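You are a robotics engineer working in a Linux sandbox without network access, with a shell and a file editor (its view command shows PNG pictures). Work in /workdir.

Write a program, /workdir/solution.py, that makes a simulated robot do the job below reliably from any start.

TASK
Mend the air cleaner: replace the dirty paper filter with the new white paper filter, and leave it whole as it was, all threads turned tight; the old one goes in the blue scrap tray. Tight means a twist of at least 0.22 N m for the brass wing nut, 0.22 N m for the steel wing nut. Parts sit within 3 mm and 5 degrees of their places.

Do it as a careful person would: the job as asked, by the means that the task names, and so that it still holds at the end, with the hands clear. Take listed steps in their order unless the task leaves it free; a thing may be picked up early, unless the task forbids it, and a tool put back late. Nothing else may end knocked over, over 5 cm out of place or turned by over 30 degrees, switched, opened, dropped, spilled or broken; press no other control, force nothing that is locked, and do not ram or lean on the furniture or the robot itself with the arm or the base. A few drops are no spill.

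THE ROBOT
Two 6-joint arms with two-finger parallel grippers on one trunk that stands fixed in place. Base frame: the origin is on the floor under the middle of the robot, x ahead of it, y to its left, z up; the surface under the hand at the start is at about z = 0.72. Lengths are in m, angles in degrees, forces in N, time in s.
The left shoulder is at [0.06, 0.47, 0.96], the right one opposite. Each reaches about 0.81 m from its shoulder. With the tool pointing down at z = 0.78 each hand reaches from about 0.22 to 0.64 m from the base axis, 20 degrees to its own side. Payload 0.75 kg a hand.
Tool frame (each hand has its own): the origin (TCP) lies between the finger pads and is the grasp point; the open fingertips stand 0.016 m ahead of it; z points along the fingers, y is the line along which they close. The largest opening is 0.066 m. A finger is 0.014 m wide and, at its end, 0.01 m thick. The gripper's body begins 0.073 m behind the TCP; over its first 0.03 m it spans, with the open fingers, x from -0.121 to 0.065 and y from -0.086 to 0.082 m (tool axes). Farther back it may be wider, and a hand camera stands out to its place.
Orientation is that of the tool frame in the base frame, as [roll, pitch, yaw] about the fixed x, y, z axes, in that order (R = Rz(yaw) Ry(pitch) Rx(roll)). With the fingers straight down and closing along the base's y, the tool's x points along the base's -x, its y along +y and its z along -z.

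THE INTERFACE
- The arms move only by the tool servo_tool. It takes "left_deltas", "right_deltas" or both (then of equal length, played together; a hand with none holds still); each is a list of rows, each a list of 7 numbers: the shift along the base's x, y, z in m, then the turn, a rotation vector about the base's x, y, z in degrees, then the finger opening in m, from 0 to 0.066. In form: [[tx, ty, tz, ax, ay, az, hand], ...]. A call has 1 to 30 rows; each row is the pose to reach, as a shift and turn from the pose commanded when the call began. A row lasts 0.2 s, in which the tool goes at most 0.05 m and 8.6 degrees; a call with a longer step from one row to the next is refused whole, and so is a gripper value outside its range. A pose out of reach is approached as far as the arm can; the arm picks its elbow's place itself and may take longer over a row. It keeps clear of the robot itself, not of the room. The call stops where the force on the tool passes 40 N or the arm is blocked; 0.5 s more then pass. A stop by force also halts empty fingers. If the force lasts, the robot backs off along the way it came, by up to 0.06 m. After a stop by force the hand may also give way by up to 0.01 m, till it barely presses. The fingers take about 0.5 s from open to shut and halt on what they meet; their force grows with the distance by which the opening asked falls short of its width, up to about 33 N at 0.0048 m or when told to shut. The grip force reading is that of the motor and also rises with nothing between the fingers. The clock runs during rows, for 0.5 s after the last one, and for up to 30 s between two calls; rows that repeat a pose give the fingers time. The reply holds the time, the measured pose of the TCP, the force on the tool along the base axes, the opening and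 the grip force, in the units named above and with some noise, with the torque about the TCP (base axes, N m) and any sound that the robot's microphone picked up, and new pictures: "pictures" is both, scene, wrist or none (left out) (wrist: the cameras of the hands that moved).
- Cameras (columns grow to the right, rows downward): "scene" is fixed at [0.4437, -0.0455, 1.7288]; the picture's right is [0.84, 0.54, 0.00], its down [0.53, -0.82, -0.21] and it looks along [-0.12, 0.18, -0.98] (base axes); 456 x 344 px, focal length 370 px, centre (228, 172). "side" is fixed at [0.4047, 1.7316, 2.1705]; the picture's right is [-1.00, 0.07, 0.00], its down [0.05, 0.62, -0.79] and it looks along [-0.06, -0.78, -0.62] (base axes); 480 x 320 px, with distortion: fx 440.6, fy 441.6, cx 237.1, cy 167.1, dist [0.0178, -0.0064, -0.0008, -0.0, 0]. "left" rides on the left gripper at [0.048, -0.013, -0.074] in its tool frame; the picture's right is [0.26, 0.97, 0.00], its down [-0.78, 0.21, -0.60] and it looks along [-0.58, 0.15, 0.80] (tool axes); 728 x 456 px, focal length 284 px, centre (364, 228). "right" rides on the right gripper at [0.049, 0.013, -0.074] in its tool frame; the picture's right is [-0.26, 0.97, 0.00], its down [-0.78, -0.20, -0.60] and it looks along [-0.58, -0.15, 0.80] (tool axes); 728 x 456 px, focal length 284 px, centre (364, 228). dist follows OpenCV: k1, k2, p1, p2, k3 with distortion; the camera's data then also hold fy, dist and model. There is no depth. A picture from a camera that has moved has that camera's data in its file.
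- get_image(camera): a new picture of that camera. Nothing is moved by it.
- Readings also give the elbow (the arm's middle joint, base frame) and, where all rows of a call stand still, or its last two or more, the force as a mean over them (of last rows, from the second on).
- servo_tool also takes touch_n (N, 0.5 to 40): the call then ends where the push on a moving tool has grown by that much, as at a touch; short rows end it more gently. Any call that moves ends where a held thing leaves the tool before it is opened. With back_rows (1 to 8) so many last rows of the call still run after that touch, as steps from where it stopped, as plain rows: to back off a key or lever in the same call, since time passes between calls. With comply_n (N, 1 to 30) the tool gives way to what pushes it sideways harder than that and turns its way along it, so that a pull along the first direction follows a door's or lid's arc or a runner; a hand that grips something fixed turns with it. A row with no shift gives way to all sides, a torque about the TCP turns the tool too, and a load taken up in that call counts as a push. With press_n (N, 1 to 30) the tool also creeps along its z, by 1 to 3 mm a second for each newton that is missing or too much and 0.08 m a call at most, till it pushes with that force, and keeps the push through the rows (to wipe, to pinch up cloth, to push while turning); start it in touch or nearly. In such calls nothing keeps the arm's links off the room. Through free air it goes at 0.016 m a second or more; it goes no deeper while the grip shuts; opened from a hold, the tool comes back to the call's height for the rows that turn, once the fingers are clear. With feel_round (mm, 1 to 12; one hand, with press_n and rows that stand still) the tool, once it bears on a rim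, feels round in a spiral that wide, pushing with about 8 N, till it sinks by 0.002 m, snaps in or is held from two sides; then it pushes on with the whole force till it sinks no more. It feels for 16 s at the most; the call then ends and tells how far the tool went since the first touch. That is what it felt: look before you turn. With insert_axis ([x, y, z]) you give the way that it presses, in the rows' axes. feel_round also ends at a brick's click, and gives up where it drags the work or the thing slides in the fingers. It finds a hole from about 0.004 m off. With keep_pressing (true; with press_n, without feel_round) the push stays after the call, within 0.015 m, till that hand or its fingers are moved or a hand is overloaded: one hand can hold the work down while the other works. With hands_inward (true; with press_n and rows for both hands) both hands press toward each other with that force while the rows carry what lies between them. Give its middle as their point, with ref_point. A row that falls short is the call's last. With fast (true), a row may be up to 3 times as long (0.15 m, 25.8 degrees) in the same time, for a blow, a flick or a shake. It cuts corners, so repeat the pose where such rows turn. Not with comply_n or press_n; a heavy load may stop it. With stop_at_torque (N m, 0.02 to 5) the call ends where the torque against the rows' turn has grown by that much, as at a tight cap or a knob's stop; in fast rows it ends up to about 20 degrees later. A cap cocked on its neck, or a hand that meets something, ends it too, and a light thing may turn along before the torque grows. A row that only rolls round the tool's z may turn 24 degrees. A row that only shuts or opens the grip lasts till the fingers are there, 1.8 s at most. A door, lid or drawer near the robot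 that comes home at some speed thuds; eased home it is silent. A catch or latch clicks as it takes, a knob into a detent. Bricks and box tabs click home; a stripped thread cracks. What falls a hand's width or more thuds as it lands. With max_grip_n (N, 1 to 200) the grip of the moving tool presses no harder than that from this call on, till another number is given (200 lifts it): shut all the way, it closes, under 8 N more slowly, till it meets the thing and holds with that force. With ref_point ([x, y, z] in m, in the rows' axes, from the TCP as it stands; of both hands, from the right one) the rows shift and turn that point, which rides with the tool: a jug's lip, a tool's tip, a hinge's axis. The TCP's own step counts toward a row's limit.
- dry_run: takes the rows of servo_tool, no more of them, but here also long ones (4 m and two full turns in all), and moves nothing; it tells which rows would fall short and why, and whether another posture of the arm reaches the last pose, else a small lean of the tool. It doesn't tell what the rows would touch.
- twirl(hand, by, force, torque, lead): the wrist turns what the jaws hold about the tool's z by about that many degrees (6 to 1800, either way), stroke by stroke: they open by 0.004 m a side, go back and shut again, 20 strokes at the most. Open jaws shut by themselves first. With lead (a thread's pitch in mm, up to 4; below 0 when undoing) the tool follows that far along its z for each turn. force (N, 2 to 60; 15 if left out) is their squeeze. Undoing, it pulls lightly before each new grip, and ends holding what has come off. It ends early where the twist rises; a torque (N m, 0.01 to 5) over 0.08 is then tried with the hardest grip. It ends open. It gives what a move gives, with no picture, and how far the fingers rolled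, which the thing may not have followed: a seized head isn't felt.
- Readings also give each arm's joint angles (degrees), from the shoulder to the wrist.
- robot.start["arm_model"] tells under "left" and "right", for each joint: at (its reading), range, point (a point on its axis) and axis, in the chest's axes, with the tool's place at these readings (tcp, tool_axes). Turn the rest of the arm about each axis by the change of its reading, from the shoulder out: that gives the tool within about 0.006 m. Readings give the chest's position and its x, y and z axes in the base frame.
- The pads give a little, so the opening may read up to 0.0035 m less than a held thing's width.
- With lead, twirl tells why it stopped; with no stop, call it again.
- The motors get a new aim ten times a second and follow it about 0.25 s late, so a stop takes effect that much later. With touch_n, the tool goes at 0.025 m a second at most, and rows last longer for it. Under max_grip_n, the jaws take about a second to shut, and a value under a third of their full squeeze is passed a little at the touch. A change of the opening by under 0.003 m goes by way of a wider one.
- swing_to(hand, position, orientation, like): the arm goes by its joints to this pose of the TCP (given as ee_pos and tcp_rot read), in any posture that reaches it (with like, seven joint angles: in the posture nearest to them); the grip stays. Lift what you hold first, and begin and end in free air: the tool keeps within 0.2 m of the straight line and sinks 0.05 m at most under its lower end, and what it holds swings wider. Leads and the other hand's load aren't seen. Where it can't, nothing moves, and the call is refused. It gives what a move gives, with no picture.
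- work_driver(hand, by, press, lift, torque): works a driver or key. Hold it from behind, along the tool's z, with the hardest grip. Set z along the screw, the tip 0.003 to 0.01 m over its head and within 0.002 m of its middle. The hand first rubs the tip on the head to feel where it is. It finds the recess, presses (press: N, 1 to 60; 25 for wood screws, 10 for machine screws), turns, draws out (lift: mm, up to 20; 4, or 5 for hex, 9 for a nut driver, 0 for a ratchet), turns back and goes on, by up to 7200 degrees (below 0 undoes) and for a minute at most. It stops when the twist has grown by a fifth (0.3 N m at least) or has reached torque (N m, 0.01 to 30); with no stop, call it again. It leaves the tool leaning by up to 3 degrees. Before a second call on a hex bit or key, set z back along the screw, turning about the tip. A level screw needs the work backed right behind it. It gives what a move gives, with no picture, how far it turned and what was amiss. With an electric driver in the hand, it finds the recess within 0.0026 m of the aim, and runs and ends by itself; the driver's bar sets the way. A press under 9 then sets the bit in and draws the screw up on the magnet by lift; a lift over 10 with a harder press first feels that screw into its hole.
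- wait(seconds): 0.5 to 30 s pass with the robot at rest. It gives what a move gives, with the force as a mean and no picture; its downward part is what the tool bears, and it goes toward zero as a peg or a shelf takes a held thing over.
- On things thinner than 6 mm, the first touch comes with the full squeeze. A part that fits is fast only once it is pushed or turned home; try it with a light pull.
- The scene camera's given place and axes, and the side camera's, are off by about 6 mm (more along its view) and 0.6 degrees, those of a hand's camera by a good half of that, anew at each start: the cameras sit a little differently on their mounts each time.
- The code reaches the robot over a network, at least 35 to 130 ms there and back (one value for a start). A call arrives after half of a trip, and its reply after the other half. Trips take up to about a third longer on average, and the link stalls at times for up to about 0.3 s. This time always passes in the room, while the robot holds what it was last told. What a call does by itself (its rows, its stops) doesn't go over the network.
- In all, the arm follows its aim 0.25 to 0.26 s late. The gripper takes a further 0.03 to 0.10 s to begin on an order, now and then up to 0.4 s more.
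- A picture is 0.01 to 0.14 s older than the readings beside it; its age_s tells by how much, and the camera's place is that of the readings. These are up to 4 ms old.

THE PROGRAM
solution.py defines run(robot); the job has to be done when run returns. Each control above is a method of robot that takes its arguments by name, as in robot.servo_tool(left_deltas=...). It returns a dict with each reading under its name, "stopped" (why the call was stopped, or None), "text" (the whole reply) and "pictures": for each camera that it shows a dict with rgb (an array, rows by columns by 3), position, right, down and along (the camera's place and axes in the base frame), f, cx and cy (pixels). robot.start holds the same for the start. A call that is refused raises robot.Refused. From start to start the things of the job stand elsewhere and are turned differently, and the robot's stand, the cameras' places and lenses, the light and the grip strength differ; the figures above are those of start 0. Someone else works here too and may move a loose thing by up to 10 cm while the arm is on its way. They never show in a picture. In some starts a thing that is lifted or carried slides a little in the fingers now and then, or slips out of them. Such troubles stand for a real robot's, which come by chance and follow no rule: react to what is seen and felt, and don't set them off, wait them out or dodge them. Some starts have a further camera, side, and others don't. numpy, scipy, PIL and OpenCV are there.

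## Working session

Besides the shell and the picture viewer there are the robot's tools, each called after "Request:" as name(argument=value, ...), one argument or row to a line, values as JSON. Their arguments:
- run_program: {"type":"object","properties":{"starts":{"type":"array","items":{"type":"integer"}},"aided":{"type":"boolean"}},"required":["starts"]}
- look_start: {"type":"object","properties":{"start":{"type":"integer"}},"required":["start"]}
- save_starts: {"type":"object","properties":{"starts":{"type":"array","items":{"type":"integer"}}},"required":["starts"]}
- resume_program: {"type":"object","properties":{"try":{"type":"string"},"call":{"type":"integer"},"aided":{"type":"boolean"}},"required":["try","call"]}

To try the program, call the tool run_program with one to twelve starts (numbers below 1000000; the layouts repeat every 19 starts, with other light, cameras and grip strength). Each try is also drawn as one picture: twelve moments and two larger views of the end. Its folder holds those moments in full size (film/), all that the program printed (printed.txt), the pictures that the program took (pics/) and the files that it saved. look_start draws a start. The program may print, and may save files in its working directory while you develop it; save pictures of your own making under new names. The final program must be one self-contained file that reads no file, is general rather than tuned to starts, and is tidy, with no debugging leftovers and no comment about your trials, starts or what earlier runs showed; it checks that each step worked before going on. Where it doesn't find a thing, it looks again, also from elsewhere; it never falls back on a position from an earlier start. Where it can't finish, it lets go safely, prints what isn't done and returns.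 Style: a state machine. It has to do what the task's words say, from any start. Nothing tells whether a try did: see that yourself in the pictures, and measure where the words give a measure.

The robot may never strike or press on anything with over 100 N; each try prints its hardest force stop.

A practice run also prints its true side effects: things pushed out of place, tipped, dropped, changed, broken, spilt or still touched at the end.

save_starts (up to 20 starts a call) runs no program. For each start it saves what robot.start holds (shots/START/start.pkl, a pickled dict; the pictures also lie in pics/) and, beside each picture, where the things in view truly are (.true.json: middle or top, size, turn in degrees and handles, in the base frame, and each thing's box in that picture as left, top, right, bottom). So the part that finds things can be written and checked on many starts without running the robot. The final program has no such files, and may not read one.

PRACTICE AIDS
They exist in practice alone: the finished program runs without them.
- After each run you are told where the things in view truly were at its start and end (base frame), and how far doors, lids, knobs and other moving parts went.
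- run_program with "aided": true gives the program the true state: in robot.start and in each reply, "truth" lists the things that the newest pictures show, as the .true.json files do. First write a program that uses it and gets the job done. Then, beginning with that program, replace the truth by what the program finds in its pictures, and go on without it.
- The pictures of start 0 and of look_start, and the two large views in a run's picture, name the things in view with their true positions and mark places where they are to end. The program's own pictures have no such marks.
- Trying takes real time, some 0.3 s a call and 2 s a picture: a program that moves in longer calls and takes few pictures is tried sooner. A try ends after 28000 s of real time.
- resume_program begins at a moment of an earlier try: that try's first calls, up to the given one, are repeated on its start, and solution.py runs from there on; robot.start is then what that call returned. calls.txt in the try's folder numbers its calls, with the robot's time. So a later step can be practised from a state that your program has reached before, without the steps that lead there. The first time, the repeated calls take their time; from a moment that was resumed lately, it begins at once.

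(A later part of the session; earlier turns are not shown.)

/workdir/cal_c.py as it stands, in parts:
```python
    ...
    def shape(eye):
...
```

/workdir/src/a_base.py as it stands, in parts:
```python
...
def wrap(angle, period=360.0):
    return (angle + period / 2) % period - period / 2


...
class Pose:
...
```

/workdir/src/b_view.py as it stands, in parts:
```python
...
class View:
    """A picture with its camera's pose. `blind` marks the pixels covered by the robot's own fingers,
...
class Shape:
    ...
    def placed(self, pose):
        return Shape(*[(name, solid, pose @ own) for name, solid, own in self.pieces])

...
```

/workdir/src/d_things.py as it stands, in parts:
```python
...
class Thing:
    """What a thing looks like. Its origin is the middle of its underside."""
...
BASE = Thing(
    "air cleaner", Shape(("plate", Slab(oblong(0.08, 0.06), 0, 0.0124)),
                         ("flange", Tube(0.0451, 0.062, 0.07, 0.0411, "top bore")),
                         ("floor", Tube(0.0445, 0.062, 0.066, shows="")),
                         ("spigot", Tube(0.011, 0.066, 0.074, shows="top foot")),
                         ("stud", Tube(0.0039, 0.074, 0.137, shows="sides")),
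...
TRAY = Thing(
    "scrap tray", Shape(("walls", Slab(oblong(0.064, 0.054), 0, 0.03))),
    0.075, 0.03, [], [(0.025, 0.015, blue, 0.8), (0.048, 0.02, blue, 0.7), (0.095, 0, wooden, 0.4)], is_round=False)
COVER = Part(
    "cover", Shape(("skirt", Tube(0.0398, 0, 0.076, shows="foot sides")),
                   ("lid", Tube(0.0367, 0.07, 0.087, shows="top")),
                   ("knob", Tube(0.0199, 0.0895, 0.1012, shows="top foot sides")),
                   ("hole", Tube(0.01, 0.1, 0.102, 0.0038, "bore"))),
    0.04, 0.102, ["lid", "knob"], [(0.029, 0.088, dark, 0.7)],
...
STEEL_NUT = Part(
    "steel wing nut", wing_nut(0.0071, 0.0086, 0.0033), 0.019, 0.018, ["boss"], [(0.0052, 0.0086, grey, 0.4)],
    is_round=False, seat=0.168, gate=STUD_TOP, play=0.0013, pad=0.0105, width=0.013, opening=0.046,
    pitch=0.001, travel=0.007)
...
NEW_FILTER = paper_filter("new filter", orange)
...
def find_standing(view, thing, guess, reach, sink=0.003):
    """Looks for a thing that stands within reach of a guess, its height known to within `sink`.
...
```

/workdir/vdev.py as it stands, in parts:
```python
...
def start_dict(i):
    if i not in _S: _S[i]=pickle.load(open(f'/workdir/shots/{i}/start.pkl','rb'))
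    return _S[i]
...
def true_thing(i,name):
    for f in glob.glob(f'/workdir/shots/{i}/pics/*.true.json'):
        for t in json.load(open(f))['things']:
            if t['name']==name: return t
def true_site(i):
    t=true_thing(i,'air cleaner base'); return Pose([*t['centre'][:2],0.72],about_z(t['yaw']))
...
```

View /workdir/start0/pics/000_scene.png

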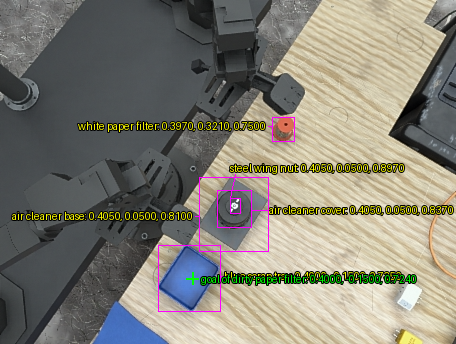

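```bash
cd /workdir && cat > chk1.py <<'EOF'
from vdev import *
import time,sys
WH=Thing('w',BASE.shape+COVER.shape.placed(Pose([0,0,0.066]))+STEEL_NUT.shape.placed(Pose([0,0,0.168])),0.046,0.16,COVER.rings,[(0.029,0.154,dark,0.7),(0.115,0,wooden,0.3)],False)
for i in list(range(19))+list(range(95,114)):
    v=View(start_dict(i)['pictures']['scene']); out=[]
    S=true_site(i%19)
    for th,nm in ((WH,'air cleaner base'),(TRAY,'blue scrap tray'),(NEW_FILTER,'white paper filter')):
        t0=time.time(); P=find_standing(v,th,Pose([0.45,0,0.72]),0.42); t=true_thing(i,nm) or true_thing(i%19,nm) or true_thing(95+i%19,nm)
        if t is None: t=dict(centre=[S.pos[0],S.pos[1]-0.2],yaw=0); out.append('?')
        out.append(f"{th.name[:3]} {None if P is None else (np.round((P.pos[:2]-t['centre'][:2])*1000),round(wrap(P.yaw-t['yaw'],180)) if not th.is_round else '')} {find_standing.last} {time.time()-t0:.1f}s")
    print(i,' | '.join(out),flush=True)
EOF
timeout 570 python3 chk1.py
```

```text
0 w (array([-6., -0.]), 0) [0.76, 0.37, 0.6, 0.45, 0.5, 0.39] 3.9s | scr (array([-8., -2.]), 0) [0.81] 0.4s | new (array([-6.,  5.]), '') [0.97] 0.1s
1 w (array([-0., -6.]), -1) [0.75, 0.49, 0.48, 0.56, 0.52, 0.59] 3.4s | ? | scr (array([ 3., -6.]), -90) [0.81] 0.4s | new (array([ 2., -5.]), '') [0.97] 0.1s
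2 w (array([ 3., -3.]), 0) [0.84] 1.1s | scr (array([ 7., -3.]), 0) [0.81] 0.5s | new (array([ 7., -2.]), '') [0.95] 0.1s
3 w (array([-18., -10.]), -1) [0.82] 0.9s | scr (array([-16.,  -9.]), 1) [0.69, 0.56] 0.6s | new (array([-18., -10.]), '') [0.96] 0.1s
4 w (array([ 8., 16.]), 1) [0.81] 1.5s | scr (array([15., 16.]), -1) [0.67] 0.5s | new (array([ 8., 17.]), '') [0.97] 0.1s
5 w (array([-3.,  4.]), 1) [0.81] 1.1s | scr (array([1., 5.]), 0) [0.67, 0.0, 0.0, 0.0] 1.0s | new (array([-2.,  6.]), '') [0.98] 0.1s
6 w (array([1., 9.]), -1) [0.76, 0.33, 0.44, 0.37, 0.5, 0.43] 4.1s | scr (array([-3.,  3.]), -1) [0.89] 0.5s | new (array([1., 9.]), '') [0.99] 0.1s
7 w (array([-17.,  -2.]), 0) [0.76, 0.62, 0.49, 0.42, 0.55, 0.47] 3.8s | scr (array([-14.,  -3.]), 0) [0.83] 0.5s | new (array([-17.,  -0.]), '') [0.97] 0.1s
8 w (array([-4.,  7.]), 1) [0.82] 1.4s | scr (array([1., 5.]), 0) [0.83] 0.5s | new (array([-2.,  8.]), '') [0.99] 0.2s
9 w (array([12.,  6.]), 0) [0.87] 1.2s | scr (array([13.,  6.]), 0) [0.79, 0.0] 0.8s | new (array([13.,  5.]), '') [0.99] 0.2s
10 w (array([ 5., -8.]), 0) [0.79, 0.49, 0.5, 0.52, 0.5, 0.0] 3.8s | scr (array([ 7., -9.]), -1) [0.89] 0.4s | new (array([ 3., -9.]), '') [0.94] 0.1s
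11 w (array([3., 6.]), 0) [0.88] 2.0s | scr (array([ 7., -2.]), 0) [0.98] 0.6s | new (array([7., 8.]), '') [0.98] 0.2s
12 w (array([-8., -6.]), 0) [0.82] 1.1s | scr (array([-8., -3.]), 1) [0.86] 0.4s | new (array([-10.,  -3.]), '') [0.98] 0.1s
13 w (array([-5., 10.]), -1) [0.85] 1.6s | scr (array([-3.,  3.]), 0) [0.79, 0.88] 0.9s | new (array([-1.,  6.]), '') [0.99] 0.2s
14 w (array([ 7., -1.]), 1) [0.72, 0.38, 0.49, 0.51, 0.0, 0.54] 4.3s | scr (array([ 9., -5.]), 1) [0.86] 0.6s | new (array([ 7., -1.]), '') [0.97] 0.2s
15 w (array([0., 8.]), 0) [0.86] 1.9s | scr (array([-2., -0.]), 0) [0.99] 0.6s | new (array([-2., 10.]), '') [0.98] 0.2s
16 w (array([-8., -1.]), 0) [0.89] 1.3s | scr (array([-5., -0.]), 0) [0.77, 0.0] 0.7s | new (array([-11.,  -4.]), '') [0.98] 0.2s
17 w (array([ 0., -5.]), 0) [0.8, 0.54, 0.43, 0.48, 0.0, 0.34] 3.8s | scr (array([  1., -15.]), 0) [1.0] 0.5s | new (array([-2., -6.]), '') [0.98] 0.1s
18 w (array([-1., -3.]), 0) [0.79, 0.55, 0.6, 0.58, 0.46, 0.54] 3.8s | scr (array([-19.,  -2.]), -1) [0.65] 0.4s | new (array([-0., -3.]), '') [0.97] 0.1s
95 w (array([-2., -6.]), 0) [0.77, 0.49, 0.5, 0.4, 0.43, 0.0] 3.6s | scr (array([-4.,  2.]), 12) [0.7, 0.0] 0.6s | new (array([-1., -4.]), '') [0.97] 0.1s
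96 w (array([-6.,  2.]), 0) [0.81] 0.8s | ? | scr (array([-9., 10.]), -89) [0.89] 0.4s | new (array([-7.,  2.]), '') [0.97] 0.1s
97 w (array([11., -4.]), 0) [0.76, 0.0, 0.49, 0.45, 0.46, 0.47] 3.7s | scr (array([12., -5.]), 0) [0.76, 0.0, 0.0, 0.0] 1.0s | new (array([12., -3.]), '') [0.95] 0.1s
98 w (array([-2.,  2.]), 0) [0.8] 0.9s | scr (array([5., 0.]), 0) [0.75, 0.0] 0.6s | new (array([4., 8.]), '') [0.94] 0.1s
99 w (array([ 5., -9.]), -1) [0.82] 1.6s | scr (array([  6., -10.]), -1) [0.75, 0.42, 0.42, 0.38] 1.1s | new (array([ 9., -7.]), '') [0.96] 0.2s
100 w (array([-1.,  2.]), 0) [0.73, 0.0, 0.42, 0.4, 0.0, 0.49] 3.8s | scr (array([-1.,  1.]), 0) [0.89] 0.5s | new (array([-2.,  1.]), '') [1.0] 0.1s
101 w (array([ 9., -5.]), 0) [0.79, 0.34, 0.34, 0.35, 0.52, 0.34] 3.8s | scr (array([  6., -10.]), -1) [0.93] 0.4s | new (array([ 6., -5.]), '') [0.97] 0.1s
102 w (array([-8., -7.]), 0) [0.82] 1.5s | scr (array([-11.,  -7.]), 1) [0.63] 0.5s | new (array([ -9., -10.]), '') [0.98] 0.2s
103 w (array([-6., -2.]), -1) [0.9] 1.3s | scr (array([-7., -4.]), 0) [0.81] 0.6s | new (array([-9., -3.]), '') [1.0] 0.2s
104 w (array([-9., -2.]), 0) [0.82] 1.2s | scr None [] 0.4s | new (array([-8., -1.]), '') [0.96] 0.2s
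105 w (array([-9.,  7.]), 0) [0.84] 1.9s | scr (array([-8.,  7.]), 0) [0.83] 0.6s | new (array([-8.,  7.]), '') [0.98] 0.2s
106 w (array([2., 1.]), 1) [0.9] 1.5s | scr (array([ 9., -2.]), 1) [0.85] 0.6s | new (array([2., 1.]), '') [0.98] 0.2s
107 w (array([-13.,   2.]), 0) [0.86] 1.2s | scr None [0.0, 0.37, 0.0, 0.0, 0.0] 1.3s | new (array([-12.,   3.]), '') [0.97] 0.2s
108 w (array([ 1., -2.]), 0) [0.86] 1.5s | scr (array([ 3., -5.]), -1) [0.93] 0.5s | new (array([ 0., -1.]), '') [0.99] 0.2s
109 w (array([-5., 16.]), 0) [0.8, 0.0, 0.0, 0.0, 0.0, 0.43] 3.7s | scr (array([-5.,  9.]), 0) [0.96] 0.5s | new (array([ 0., 14.]), '') [0.99] 0.1s
110 w (array([-5., 10.]), 1) [0.82] 1.3s | scr (array([-2.,  5.]), 0) [0.98] 0.5s | new (array([-10.,  10.]), '') [0.98] 0.1s
111 w (array([7., 4.]), 0) [0.78, 0.48, 0.46, 0.36, 0.46, 0.0] 3.5s | scr None [0.0] 0.5s | new (array([7., 5.]), '') [0.97] 0.1s
112 w (array([6., 0.]), 0) [0.81] 0.8s | scr (array([ 4., -5.]), 0) [0.89] 0.4s | new (array([8., 6.]), '') [0.86] 0.1s
113 w (array([-3., -1.]), -2) [0.7, 0.41, 0.35, 0.37, 0.0, 0.51] 3.6s | scr (array([0., 3.]), 0) [0.71] 0.6s | new (array([-0.,  4.]), '') [0.96] 0.1s
```

```bash
cd /workdir && python3 - <<'EOF'
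from vdev import *
for i in (0,100):
    s=start_dict(i)
    print([k for k in s])
    for h in ('left','right'):
        m=s['arm_model'][h]
        print(h); 
        for k,v in m.items(): print('  ',k,v)
    print(s['chest position'],s['chest axes'])
print(s['text'][:3000])
EOF
cat t/t10.py; cat t/t9.py
```

```text
['stopped', 'text', 'time_s', 'left_ee_pos', 'left_tcp_rot', 'left_contact_force', 'left_moment', 'left_width', 'left_gripper_force', 'left_joint angles', 'left_elbow', 'right_ee_pos', 'right_tcp_rot', 'right_contact_force', 'right_moment', 'right_width', 'right_gripper_force', 'right_joint angles', 'right_elbow', 'chest position', 'chest axes', 'pictures', 'arm_model']
left
   at [49.67, 4.17, 0.0, 76.56, -0.05, 99.92, 49.54]
   range [[-175.0, 175.0], [-104.0, 70.0], [0.0, 0.0], [2.0, 178.0], [-175.0, 175.0], [-105.0, 126.0], [-175.0, 175.0]]
   point [[0.06, 0.47, -0.0481], [0.06, 0.47, 0.0], [0.06, 0.47, 0.0], [0.1125, 0.4081, 0.2949], [0.2403, 0.2576, 0.3271], [0.3042, 0.1824, 0.3432], [0.3035, 0.1834, 0.2385]]
   axis [[0.0, 0.0, -1.0], [0.7623, 0.6472, 0.0], [0.0, 0.0, 0.0], [0.7623, 0.6472, 0.0], [-0.6387, 0.7524, -0.1612], [0.7623, 0.6473, 0.0008], [0.0067, -0.0092, 0.9999]]
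   slides [False, False, False, False, False, False, False]
   tcp [0.3029, 0.1842, 0.1435]
   tool_axes [[-1.0, 0.0014, 0.0059], [0.0015, 1.0, 0.0092], [-0.0059, 0.0092, -0.9999]]
right
   at [61.59, 25.67, 0.0, 51.17, 0.04, 103.99, 61.5]
   range [[-175.0, 175.0], [-104.0, 70.0], [0.0, 0.0], [2.0, 178.0], [-175.0, 175.0], [-105.0, 126.0], [-175.0, 175.0]]
   point [[0.06, -0.47, -0.048], [0.06, -0.47, 0.0], [0.06, -0.47, 0.0], [0.1474, -0.3085, 0.2446], [0.24, -0.1372, 0.2901], [0.2863, -0.0515, 0.3129], [0.2856, -0.0528, 0.2082]]
   axis [[0.0, 0.0, 1.0], [-0.8796, 0.4757, 0.0], [0.0, 0.0, 0.0], [-0.8796, 0.4757, 0.0], [0.4632, 0.8565, 0.2277], [-0.8797, 0.4756, 0.0007], [-0.0075, -0.0124, -0.9999]]
   slides [False, False, False, False, False, False, False]
   tcp [0.2849, -0.054, 0.1132]
   tool_axes [[-1.0, -0.0009, 0.0067], [-0.001, 0.9999, -0.0124], [-0.0067, -0.0124, -0.9999]]
[0.0, 0.0001, 0.9602] [[1.0, -0.0002, 0.0], [0.0002, 1.0, 0.0], [0.0, 0.0, 1.0]]
['stopped', 'text', 'time_s', 'left_ee_pos', 'left_tcp_rot', 'left_contact_force', 'left_moment', 'left_width', 'left_gripper_force', 'left_joint angles', 'left_elbow', 'right_ee_pos', 'right_tcp_rot', 'right_contact_force', 'right_moment', 'right_width', 'right_gripper_force', 'right_joint angles', 'right_elbow', 'chest position', 'chest axes', 'pictures', 'arm_model']
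left
   at [24.16, -9.55, 0.0, 90.14, -0.07, 99.94, 24.02]
   range [[-175.0, 175.0], [-104.0, 70.0], [0.0, 0.0], [2.0, 178.0], [-175.0, 175.0], [-105.0, 126.0], [-175.0, 175.0]]
   point [[0.06, 0.47, -0.048], [0.06, 0.47, 0.0], [0.06, 0.47, 0.0], [0.0682, 0.4663, 0.3057], [0.2482, 0.3856, 0.3384], [0.3382, 0.3452, 0.3547], [0.3374, 0.3457, 0.25]]
   axis [[0.0, 0.0, -1.0], [0.4093, 0.9124, 0.0], [0.0, 0.0, 0.0], [0.4093, 0.9124, 0.0], [-0.9001, 0.4038, -0.1634], [0.4092, 0.9125, 0.0012], [0.0081, -0.0049, 1.0]]
   slides [False, False, False, False, False, False, False]
   tcp [0.3367, 0.3462, 0.155]
   tool_axes [[-1.0, 0.0015, 0.0073], [0.0015, 1.0, 0.0049], [-0.0073, 0.0049, -1.0]]
right
   at [63.76, 37.46, 0.0, 39.66, 0.05, 103.69, 63.6]
   range [[-175.0, 175.0], [-104.0, 70.0], [0.0, 0.0], [2.0, 178.0], [-175.0, 175.0], [-105.0, 126.0], [-175.0, 175.0]]
   point [[0.06, -0.47, -0.0481], [0.06, -0.47, 0.0], [0.06, -0.47, 0.0], [0.1616, -0.2639, 0.2019], [0.2478, -0.0891, 0.2465], [0.2909, -0.0016, 0.2688], [0.2901, -0.0029, 0.1641]]
   axis [[0.0, 0.0, 1.0], [-0.8969, 0.4421, 0.0], [0.0, 0.0, 0.0], [-0.8969, 0.4421, 0.0], [0.431, 0.8744, 0.2229], [-0.897, 0.442, 0.0009], [-0.0071, -0.0123, -0.9999]]
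   slides [False, False, False, False, False, False, False]
   tcp [0.2895, -0.0041, 0.0691]
   tool_axes [[-1.0, -0.0021, 0.0063], [-0.0022, 0.9999, -0.0123], [-0.0063, -0.0123, -0.9999]]
[0.0001, 0.0001, 0.9599] [[1.0, -0.0002, 0.0], [0.0002, 1.0, 0.0], [0.0, 0.0, 1.0]]
time_s: 0.0
left_ee_pos: [0.3368, 0.3462, 1.1149]
left_tcp_rot: [179.7, -0.4, 179.9]
left_contact_force: [-0.4, -0.3, 0.1]
left_moment: [-0.03, 0.03, 0.01]
left_width: 0.0661
left_gripper_force: 0.1
left_joint angles: [24.2, -9.5, 0.0, 90.1, -0.1, 99.9, 24.0]
left_elbow: [0.0675, 0.4675, 1.2655]
right_ee_pos: [0.2895, -0.0041, 1.029]
right_tcp_rot: [-179.3, -0.4, -179.9]
right_contact_force: [-1.1, 0.3, -0.3]
right_moment: [-0.04, -0.06, 0.01]
right_width: 0.0661
right_gripper_force: 0.0
right_joint angles: [63.8, 37.5, 0.0, 39.7, 0.1, 103.7, 63.6]
right_elbow: [0.1618, -0.2641, 1.1605]
chest position: [0.0001, 0.0001, 0.9599]
chest axes: [[1.0, -0.0002, 0.0], [0.0002, 1.0, 0.0], [0.0, 0.0, 1.0]]
def hp(a,point,lean,twist,outside=True):
    point=np.array(point,float)
    return Pose(point,about_z(bearing(point-a.chain.shoulder)+twist)@turn([0,-np.radians(lean),0])@about_z(180*outside)@FINGERS_DOWN)
def run(robot):
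    D=restore(robot,'021','sleeveup'); L,a,cam,S=D['L'],D['a'],D['cam'],D['S']; t0=time.time(); V=[]
    def look(tag):
        v=cam.look(); V.append((tag,len(LOG)+BASE[0],a.read('width'),L.readings.get('truth'))); print('look',tag,a.read('joint angles')); pickle.dump(V,open('V.pkl','wb'))
    def view(p,lean,twist,outside,back,tag):
        P=hp(a,p,lean,twist,outside); a.move(P.shifted(-P.axis*back),hold=2); look(tag)
    c=S.at([0,0,0.19])
    a.move(a.pose.shifted(UP*0.02))
    spot=hp(a,[0.40,-0.05,0.724+0.045+0.0075],25,-20)
    a.move(hp(a,[0.39,0.0,0.97],25,-20),spot.shifted(UP*0.07),spot.shifted(UP*0.02)); a.move(spot.shifted(-UP*0.008),step=0.006,learn=False); show(a,'down'); relax(a)
    a.grip(0.066); a.move(spot.shifted(UP*0.07),step=0.02); look('old in tray'); ptruth(L,'dirty','tray')
    a.move(hp(a,[0.39,0.0,0.95],20,-20))
    view(c,20,-20,True,0.02,'bare'); view(c,0,0,False,0.02,'bare'); view(c,0,70,False,-0.01,'bare'); view(S.at([0,0,0.13]),40,0,False,0.07,'bare')
    ckpt('bare',D)
    a.move(hp(a,[0.38,0.2,0.95],0,0,False),hp(a,[0.396,0.347,0.95],0,0,False))
    view([0.396,0.347,0.83],0,0,False,0.0,'new'); view([0.396,0.347,0.83],25,0,False,0.0,'new'); view([0.396,0.347,0.86],0,80,False,0.0,'new')
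    view([0.396,0.347,0.88],20,-20,True,0.0,'new'); view([0.396,0.347,0.81],20,-20,True,0.0,'new')
    a.move(a.pose.shifted(UP*0.08))
    view([0.455,0.476,0.88],10,-20,True,0.0,'cover'); view([0.455,0.476,0.85],10,-20,True,0.0,'cover')
    view([0.455,0.476,0.86],0,60,False,0.0,'cover'); view([0.455,0.476,0.86],30,0,False,0.04,'cover')
    a.move(hp(a,[0.5,0.33,0.9],0,0,False)); look('nuts')
    for p,n in (([0.544,0.382],'brass'),([0.534,0.298],'steel')):
        for z,lean,tw in ((0.82,0,0),(0.765,0,0),(0.755,0,40),(0.765,0,-50)):
            view([*p,z],lean,tw,False,0,n)
        a.move(a.pose.shifted(UP*0.08))
    a.move(a.pose.shifted(UP*0.05))
    ckpt('end',D); ptruth(L,'white','cover','brass','steel')
    print('real',time.time()-t0,'sim',L.readings['time_s']); savelog()
def run(robot):
    t0=time.time(); print('begin',t0)
    L=Link(robot); a=Arm(L,'left')
    G=Pose([0.40,0.15,0.93],about_z(bearing(np.array([0.40,0.15,0.93])-a.chain.shoulder))@FINGERS_DOWN)
    a.swing(G.shifted(UP*0.08)); a.move(G); relax(a)
    rng=np.random.default_rng(0)
    for back,rows in ((1.5,1),(1.5,3),(3.0,2),(1.0,1)):
        print('back',back,'rows',rows)
        base=a.aim_angles
        for i in range(7):
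            c=base.copy(); d=np.radians(rng.uniform(-0.6,0.6,2)); c[[3,4]]+=d
            b=np.zeros(6); b[[3,4]]=np.radians(back)
            a.play([a.chain.forward(c-b)[0]]*2+[a.chain.forward(c-b*(1-(k+1)/rows))[0] for k in range(rows)],hold=1)
            print('  lag',np.round(np.degrees(c-a.angles),3),round(L.readings['time_s'],2))
    print('wait'); c=a.aim_angles
    for i in range(2):
        L.call('wait',seconds=1.0); print('  lag',np.round(np.degrees(c-a.angles),3))
    print('shoulder only'); relax(a); q0=a.angles; c=a.aim_angles; p0=a.pose.pos
    for d in (1.5,2.0,2.5,3.0,3.5,0,-1.5,-3,0,3):
        cc=c.copy(); cc[1]+=np.radians(d); a.play([a.chain.forward(cc)[0]],hold=1)
        print('  ',d,np.round(np.degrees(a.angles-q0),3),np.round((a.pose.pos-p0)*1000,1))
    print('end',time.time(),time.time()-t0,L.readings['time_s'])
```

```bash
cd /workdir && cat t/t3.py t/t4.py t/t5.py t/t6.py t/t7.py t/t8.py | cut -c1-260
```

```text
def run(robot):
    D=restore(robot,'015','s6'); L,a,cam,S=D['L'],D['a'],D['cam'],D['S']; t0=time.time()
    z0=0.9055
    shift=np.zeros(3); fast=True
    for k in range(7,30):
        t=L.readings['time_s']
        try: o=fstroke(a,180,shift) if fast else stroke(a,180,shift,200)
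        except Trouble as e:
            print(e); fast=False; continue
        show(a,'stroke %d %.1f'%(k,o['time_s']-t))
        if o['stopped']: break
        shift=UP*(0.0005+0.5*(z0+0.0005*(k+1)-a.pose.pos[2]))
        if k%2==1: cam.look(); ptruth(L,'steel')
        ckpt('s%d'%k,D)
        if a.read('width')<0.012: break
    cam.look(); ptruth(L,'steel')
    print('real',time.time()-t0,'sim',L.readings['time_s']); savelog()
def run(robot):
    D=restore(robot,'016','s15'); L,a,cam,S=D['L'],D['a'],D['cam'],D['S']; t0=time.time()
    P=a.pose; a.move(P.shifted(S.axis*0.012),step=0.006); show(a,'lift'); cam.look(); ptruth(L,'steel')
    a.move(P.shifted(S.axis*0.03)); 
    def at(z,yaw=90): return S@Pose([0,0,z],about_z(yaw)@FINGERS_DOWN)
    R=at(0,90).rot
    spot=Pose([0.53,0.30,0.7388],R)
    a.move(Pose(a.pose.pos,R),spot.shifted(UP*0.2),spot.shifted(UP*0.02)); show(a,'above'); cam.look(); ptruth(L,'steel')
    a.move(spot.shifted(-UP*0.006),step=0.006,learn=False); show(a,'down'); relax(a); show(a,'relaxed')
    a.grip(0.046); a.move(spot.shifted(UP*0.012),step=0.01); cam.look(); ptruth(L,'steel')
    a.opening=0.066; a.move(spot.shifted(UP*0.05)); cam.look()
    a.move(spot.shifted(UP*0.2),at(0.21)); v=cam.look()
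    S,sup=locate0(v,S); print(S.pos,sup)
    a.move(at(0.172).shifted([-0.0016,0,0]),step=0.01); show(a,'knob'); a.grip(0,200); show(a,'grip'); cam.look(); ptruth(L,'cover')
    ckpt('knob',D)
    P=a.pose; a.move(P.shifted(S.axis*0.13),step=0.015); show(a,'lift'); cam.look(); ptruth(L,'cover','brass','dirty')
    spot=Pose([0.45,0.48,0.72+0.106],R)
    a.move(Pose([0.45,0.48,1.0],R),spot.shifted(UP*0.02)); cam.look(); ptruth(L,'cover')
    a.move(spot.shifted(-UP*0.006),step=0.006,learn=False); show(a,'down'); relax(a)
    a.grip(0.066); a.move(spot.shifted(UP*0.04)); cam.look(); ptruth(L,'cover')
    a.move(spot.shifted(UP*0.14),at(0.22)); cam.look(); ptruth(L,'cover','brass','dirty','base')
    D['S']=S; ckpt('open',D)
    a.move(at(0.18)); cam.look()
    a.move(at(0.18,0)); cam.look()
    az=bearing(S.pos-a.chain.shoulder)
    for lean,z,back in ((25,0.16,0.03),(45,0.14,0.05),(55,0.11,0.05)):
        Rl=about_z(az)@turn([0,-np.radians(lean),0])@FINGERS_DOWN
        a.move(Pose(S.at([0,0,z])-Rl[:,2]*back,Rl)); cam.look()
    print('real',time.time()-t0,'sim',L.readings['time_s']); savelog()
def run(robot):
    D=restore(robot,'017','open'); L,a,cam,S=D['L'],D['a'],D['cam'],D['S']; t0=time.time()
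    def at(z,yaw=90): return (S@Pose([0,0,z],about_z(yaw)@FINGERS_DOWN)).shifted([-0.001,0,0])
    a.move(at(0.18,180)); a.move(at(0.126+0.0185,180),step=0.01); a.settle(at(0.126+0.0185,180),0.001,3); relax(a); show(a); z0=a.pose.pos[2]
    shift=np.zeros(3)
    for k in range(0,20):
        o=stroke(a,180,shift,200); show(a,'stroke %d'%k)
        if o['stopped']: break
        shift=UP*(0.0005+0.5*(z0+0.0005*(k+1)-a.pose.pos[2]))
        if k%2==1: cam.look(); ptruth(L,'brass','dirty')
        ckpt('s%d'%k,D)
        if a.read('width')<0.012: break
    print('real',time.time()-t0,'sim',L.readings['time_s']); savelog()
def run(robot):
    D=restore(robot,'018','s13'); L,a,cam,S=D['L'],D['a'],D['cam'],D['S']; t0=time.time()
    def at(z,yaw=90): return (S@Pose([0,0,z],about_z(yaw)@FINGERS_DOWN)).shifted([0.0,0,0])
    R=at(0,90).rot
    def setdown(spot,name):
        a.move(Pose([*spot.pos[:2],a.pose.pos[2]],spot.rot),spot.shifted(UP*0.02)); cam.look(); ptruth(L,name)
        a.move(spot.shifted(-UP*0.005),step=0.006,learn=False); show(a,'down'); relax(a)
        a.grip(0.066); a.move(spot.shifted(UP*0.03)); cam.look(); ptruth(L,name)
    P=a.pose; a.move(P.shifted(S.axis*0.025),step=0.008); show(a,'lift'); cam.look(); ptruth(L,'brass','base')
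    a.move(P.shifted(S.axis*0.06),step=0.008); show(a,'lift'); cam.look(); ptruth(L,'brass','base')
    setdown(Pose([0.54,0.38,0.7385],R),'brass')
    a.move(a.pose.shifted(UP*0.17),at(0.20)); cam.look()
    a.move(at(0.15),step=0.01); cam.look()
    a.move(at(0.114),step=0.01); a.settle(at(0.114),0.001,3); relax(a); show(a,'sleeve'); cam.look(); ptruth(L,'foam','dirty','base')
    ckpt('sleeve',D)
    a.grip(0,10); show(a,'grip'); cam.look(); ptruth(L,'foam','dirty','base')
    P=a.pose; a.move(P.shifted(S.axis*0.02),step=0.006); show(a,'lift'); cam.look(); ptruth(L,'foam','dirty','base')
    a.move(P.shifted(S.axis*0.06),step=0.01); show(a,'lift'); cam.look(); ptruth(L,'foam','dirty','base')
    a.move(P.shifted(S.axis*0.125),step=0.01); show(a,'lift'); cam.look(); ptruth(L,'foam','dirty','base')
    ckpt('lifted',D)
    print('real',time.time()-t0,'sim',L.readings['time_s']); savelog()
def run(robot):
    D=restore(robot,'018','s13'); L,a,cam,S=D['L'],D['a'],D['cam'],D['S']; t0=time.time()
    z0=a.pose.pos[2]+0.001
    a.roll(180,stop_at_torque=0.15); show(a); shift=np.zeros(3)
    for k in range(1,20):
        o=stroke(a,-180,shift,200,stop_at_torque=0.15); show(a,'stroke %d'%k)
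        if o['stopped']: print(o['text']); break
        shift=UP*(-0.0006+0.5*(max(z0-0.000625*(k+1),0.8645)-a.pose.pos[2]))
        if k%3==1: cam.look(); ptruth(L,'brass','dirty','base')
        ckpt('s%d'%k,D)
    a.aim=a.aim.turned(turn(a.aim.axis*(turn_vector(a.pose.rot@a.aim.rot.T)@a.aim.axis)),a.aim.pos)
    cam.look(); ptruth(L,'brass','dirty','base')
    ckpt('stop',D)
    for i in range(24):
        a.roll(3,hold=2); show(a,'lag %.2f'%np.degrees(a.aim_angles-a.angles)[5])
        if i%4==3: cam.look(); ptruth(L,'brass','dirty','base')
    print('real',time.time()-t0,'sim',L.readings['time_s']); savelog()
def hp(a,point,lean,twist,outside=True):
    point=np.array(point,float)
    return Pose(point,about_z(bearing(point-a.chain.shoulder)+twist)@turn([0,-np.radians(lean),0])@about_z(180*outside)@FINGERS_DOWN)
def run(robot):
    D=restore(robot,'019','sleeve'); L,a,cam,S=D['L'],D['a'],D['cam'],D['S']; t0=time.time(); V=[]
    def look(tag):
        v=cam.look(); V.append((tag,len(LOG)+BASE[0],a.read('width'),L.readings.get('truth'))); print('look',tag,a.read('joint angles'))
    def at(z,yaw=90): return (S@Pose([0,0,z],about_z(yaw)@FINGERS_DOWN)).shifted([0.0,0,0])
    def view(p,lean,twist,outside,back,tag):
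        P=hp(a,p,lean,twist,outside); a.move(P.shifted(-P.axis*back),hold=2); look(tag)
    a.move(at(0.21),step=0.02)
    c=S.at([0,0,0.19])
    view(c,20,-20,True,0.02,'stack')
    view(c,35,-20,True,0.02,'stack')
    G=hp(a,S.at([0,0,0.102]),20,-20); G=G.shifted(-G.axis*0.008)
    a.move(G.shifted(UP*0.09)); a.move(G.shifted(UP*0.03),step=0.015); look('stack')
    a.move(G,step=0.01); show(a); look('stack'); a.grip(0,10); look('held sleeve'); ptruth(L,'foam','dirty')
    P=a.pose.shifted([-0.002,0,0]); a.move(P); a.move(P.shifted(S.axis*0.03),step=0.008); look('held sleeve'); ptruth(L,'foam','dirty')
    a.move(P.shifted(S.axis*0.125),step=0.015); look('held sleeve'); ptruth(L,'foam','dirty')
    ckpt('sleeveup',D); pickle.dump(V,open('V.pkl','wb'))
    if truth(L,'dirty')['centre'][2]>0.82: return
    spot=hp(a,[0.35,0.55,0.72+0.032+0.0075],20,-20)
    a.move(spot.shifted(UP*0.19),spot.shifted(UP*0.02)); a.move(spot.shifted(-UP*0.005),step=0.006,learn=False); show(a,'down'); relax(a)
    a.grip(0.066); a.move(spot.shifted(UP*0.04),step=0.01); look('sleeve'); ptruth(L,'foam')
    a.move(spot.shifted(UP*0.15))
    view([0.35,0.55,0.87],0,-100,False,0,'sleeve')
    view([0.455,0.476,0.86],20,-20,True,0.0,'cover'); view([0.455,0.476,0.84],20,-20,True,0.0,'cover')
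    view([0.455,0.476,0.86],0,60,False,0.0,'cover'); view([0.455,0.476,0.86],30,0,False,0.04,'cover')
    a.move(hp(a,[0.5,0.33,0.88],0,0,False))
    for p,n in (([0.544,0.382],'brass'),([0.534,0.298],'steel')):
        for z,lean,tw in ((0.765,0,0),(0.75,0,40),(0.765,0,-50),(0.765,20,0)):
            view([*p,z],lean,tw,False,0,n)
        a.move(a.pose.shifted(UP*0.05))
    a.move(a.pose.shifted(UP*0.08))
    view([0.396,0.347,0.83],0,0,False,0.0,'new'); view([0.396,0.347,0.83],25,0,False,0.0,'new'); view([0.396,0.347,0.86],0,80,False,0.0,'new')
    view([0.396,0.347,0.86],20,-20,True,0.0,'new'); view([0.396,0.347,0.81],20,-20,True,0.0,'new')
    a.move(a.pose.shifted(UP*0.14))
    view(c,20,-20,True,0.02,'old'); view(c,0,0,False,0.02,'old'); view(S.at([0,0,0.15]),40,0,False,0.06,'old')
    view(c,20,-20,True,0.02,'old')
    ckpt('old',D); pickle.dump(V,open('V.pkl','wb'))
    G=hp(a,S.at([0,0,0.104]),20,-20); G=G.shifted(-G.axis*0.008)
    a.move(G.shifted(UP*0.09)); a.move(G,step=0.015); show(a); a.grip(0,12); show(a); look('held old')
    P=a.pose; a.move(P.shifted(S.axis*0.05),step=0.01); look('held old'); a.move(P.shifted(S.axis*0.125),step=0.01); look('held old'); ptruth(L,'dirty','base')
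    spot=hp(a,[0.40,-0.05,0.724+0.038+0.0075],20,-20)
    a.move(hp(a,[0.39,0.02,0.95],20,-20),spot.shifted(UP*0.07),spot.shifted(UP*0.02)); a.move(spot.shifted(-UP*0.005),step=0.006,learn=False); show(a,'down'); relax(a)
    a.grip(0.066); a.move(spot.shifted(UP*0.07),step=0.02); look('old in tray'); ptruth(L,'dirty','tray')
    a.move(hp(a,[0.39,0.0,0.95],20,-20))
    view(c,20,-20,True,0.02,'bare'); view(c,0,0,False,0.02,'bare'); view(c,0,70,False,-0.01,'bare'); view(S.at([0,0,0.13]),40,0,False,0.07,'bare')
    ckpt('bare',D); pickle.dump(V,open('V.pkl','wb'))
    print('real',time.time()-t0,'sim',L.readings['time_s']); savelog()
```

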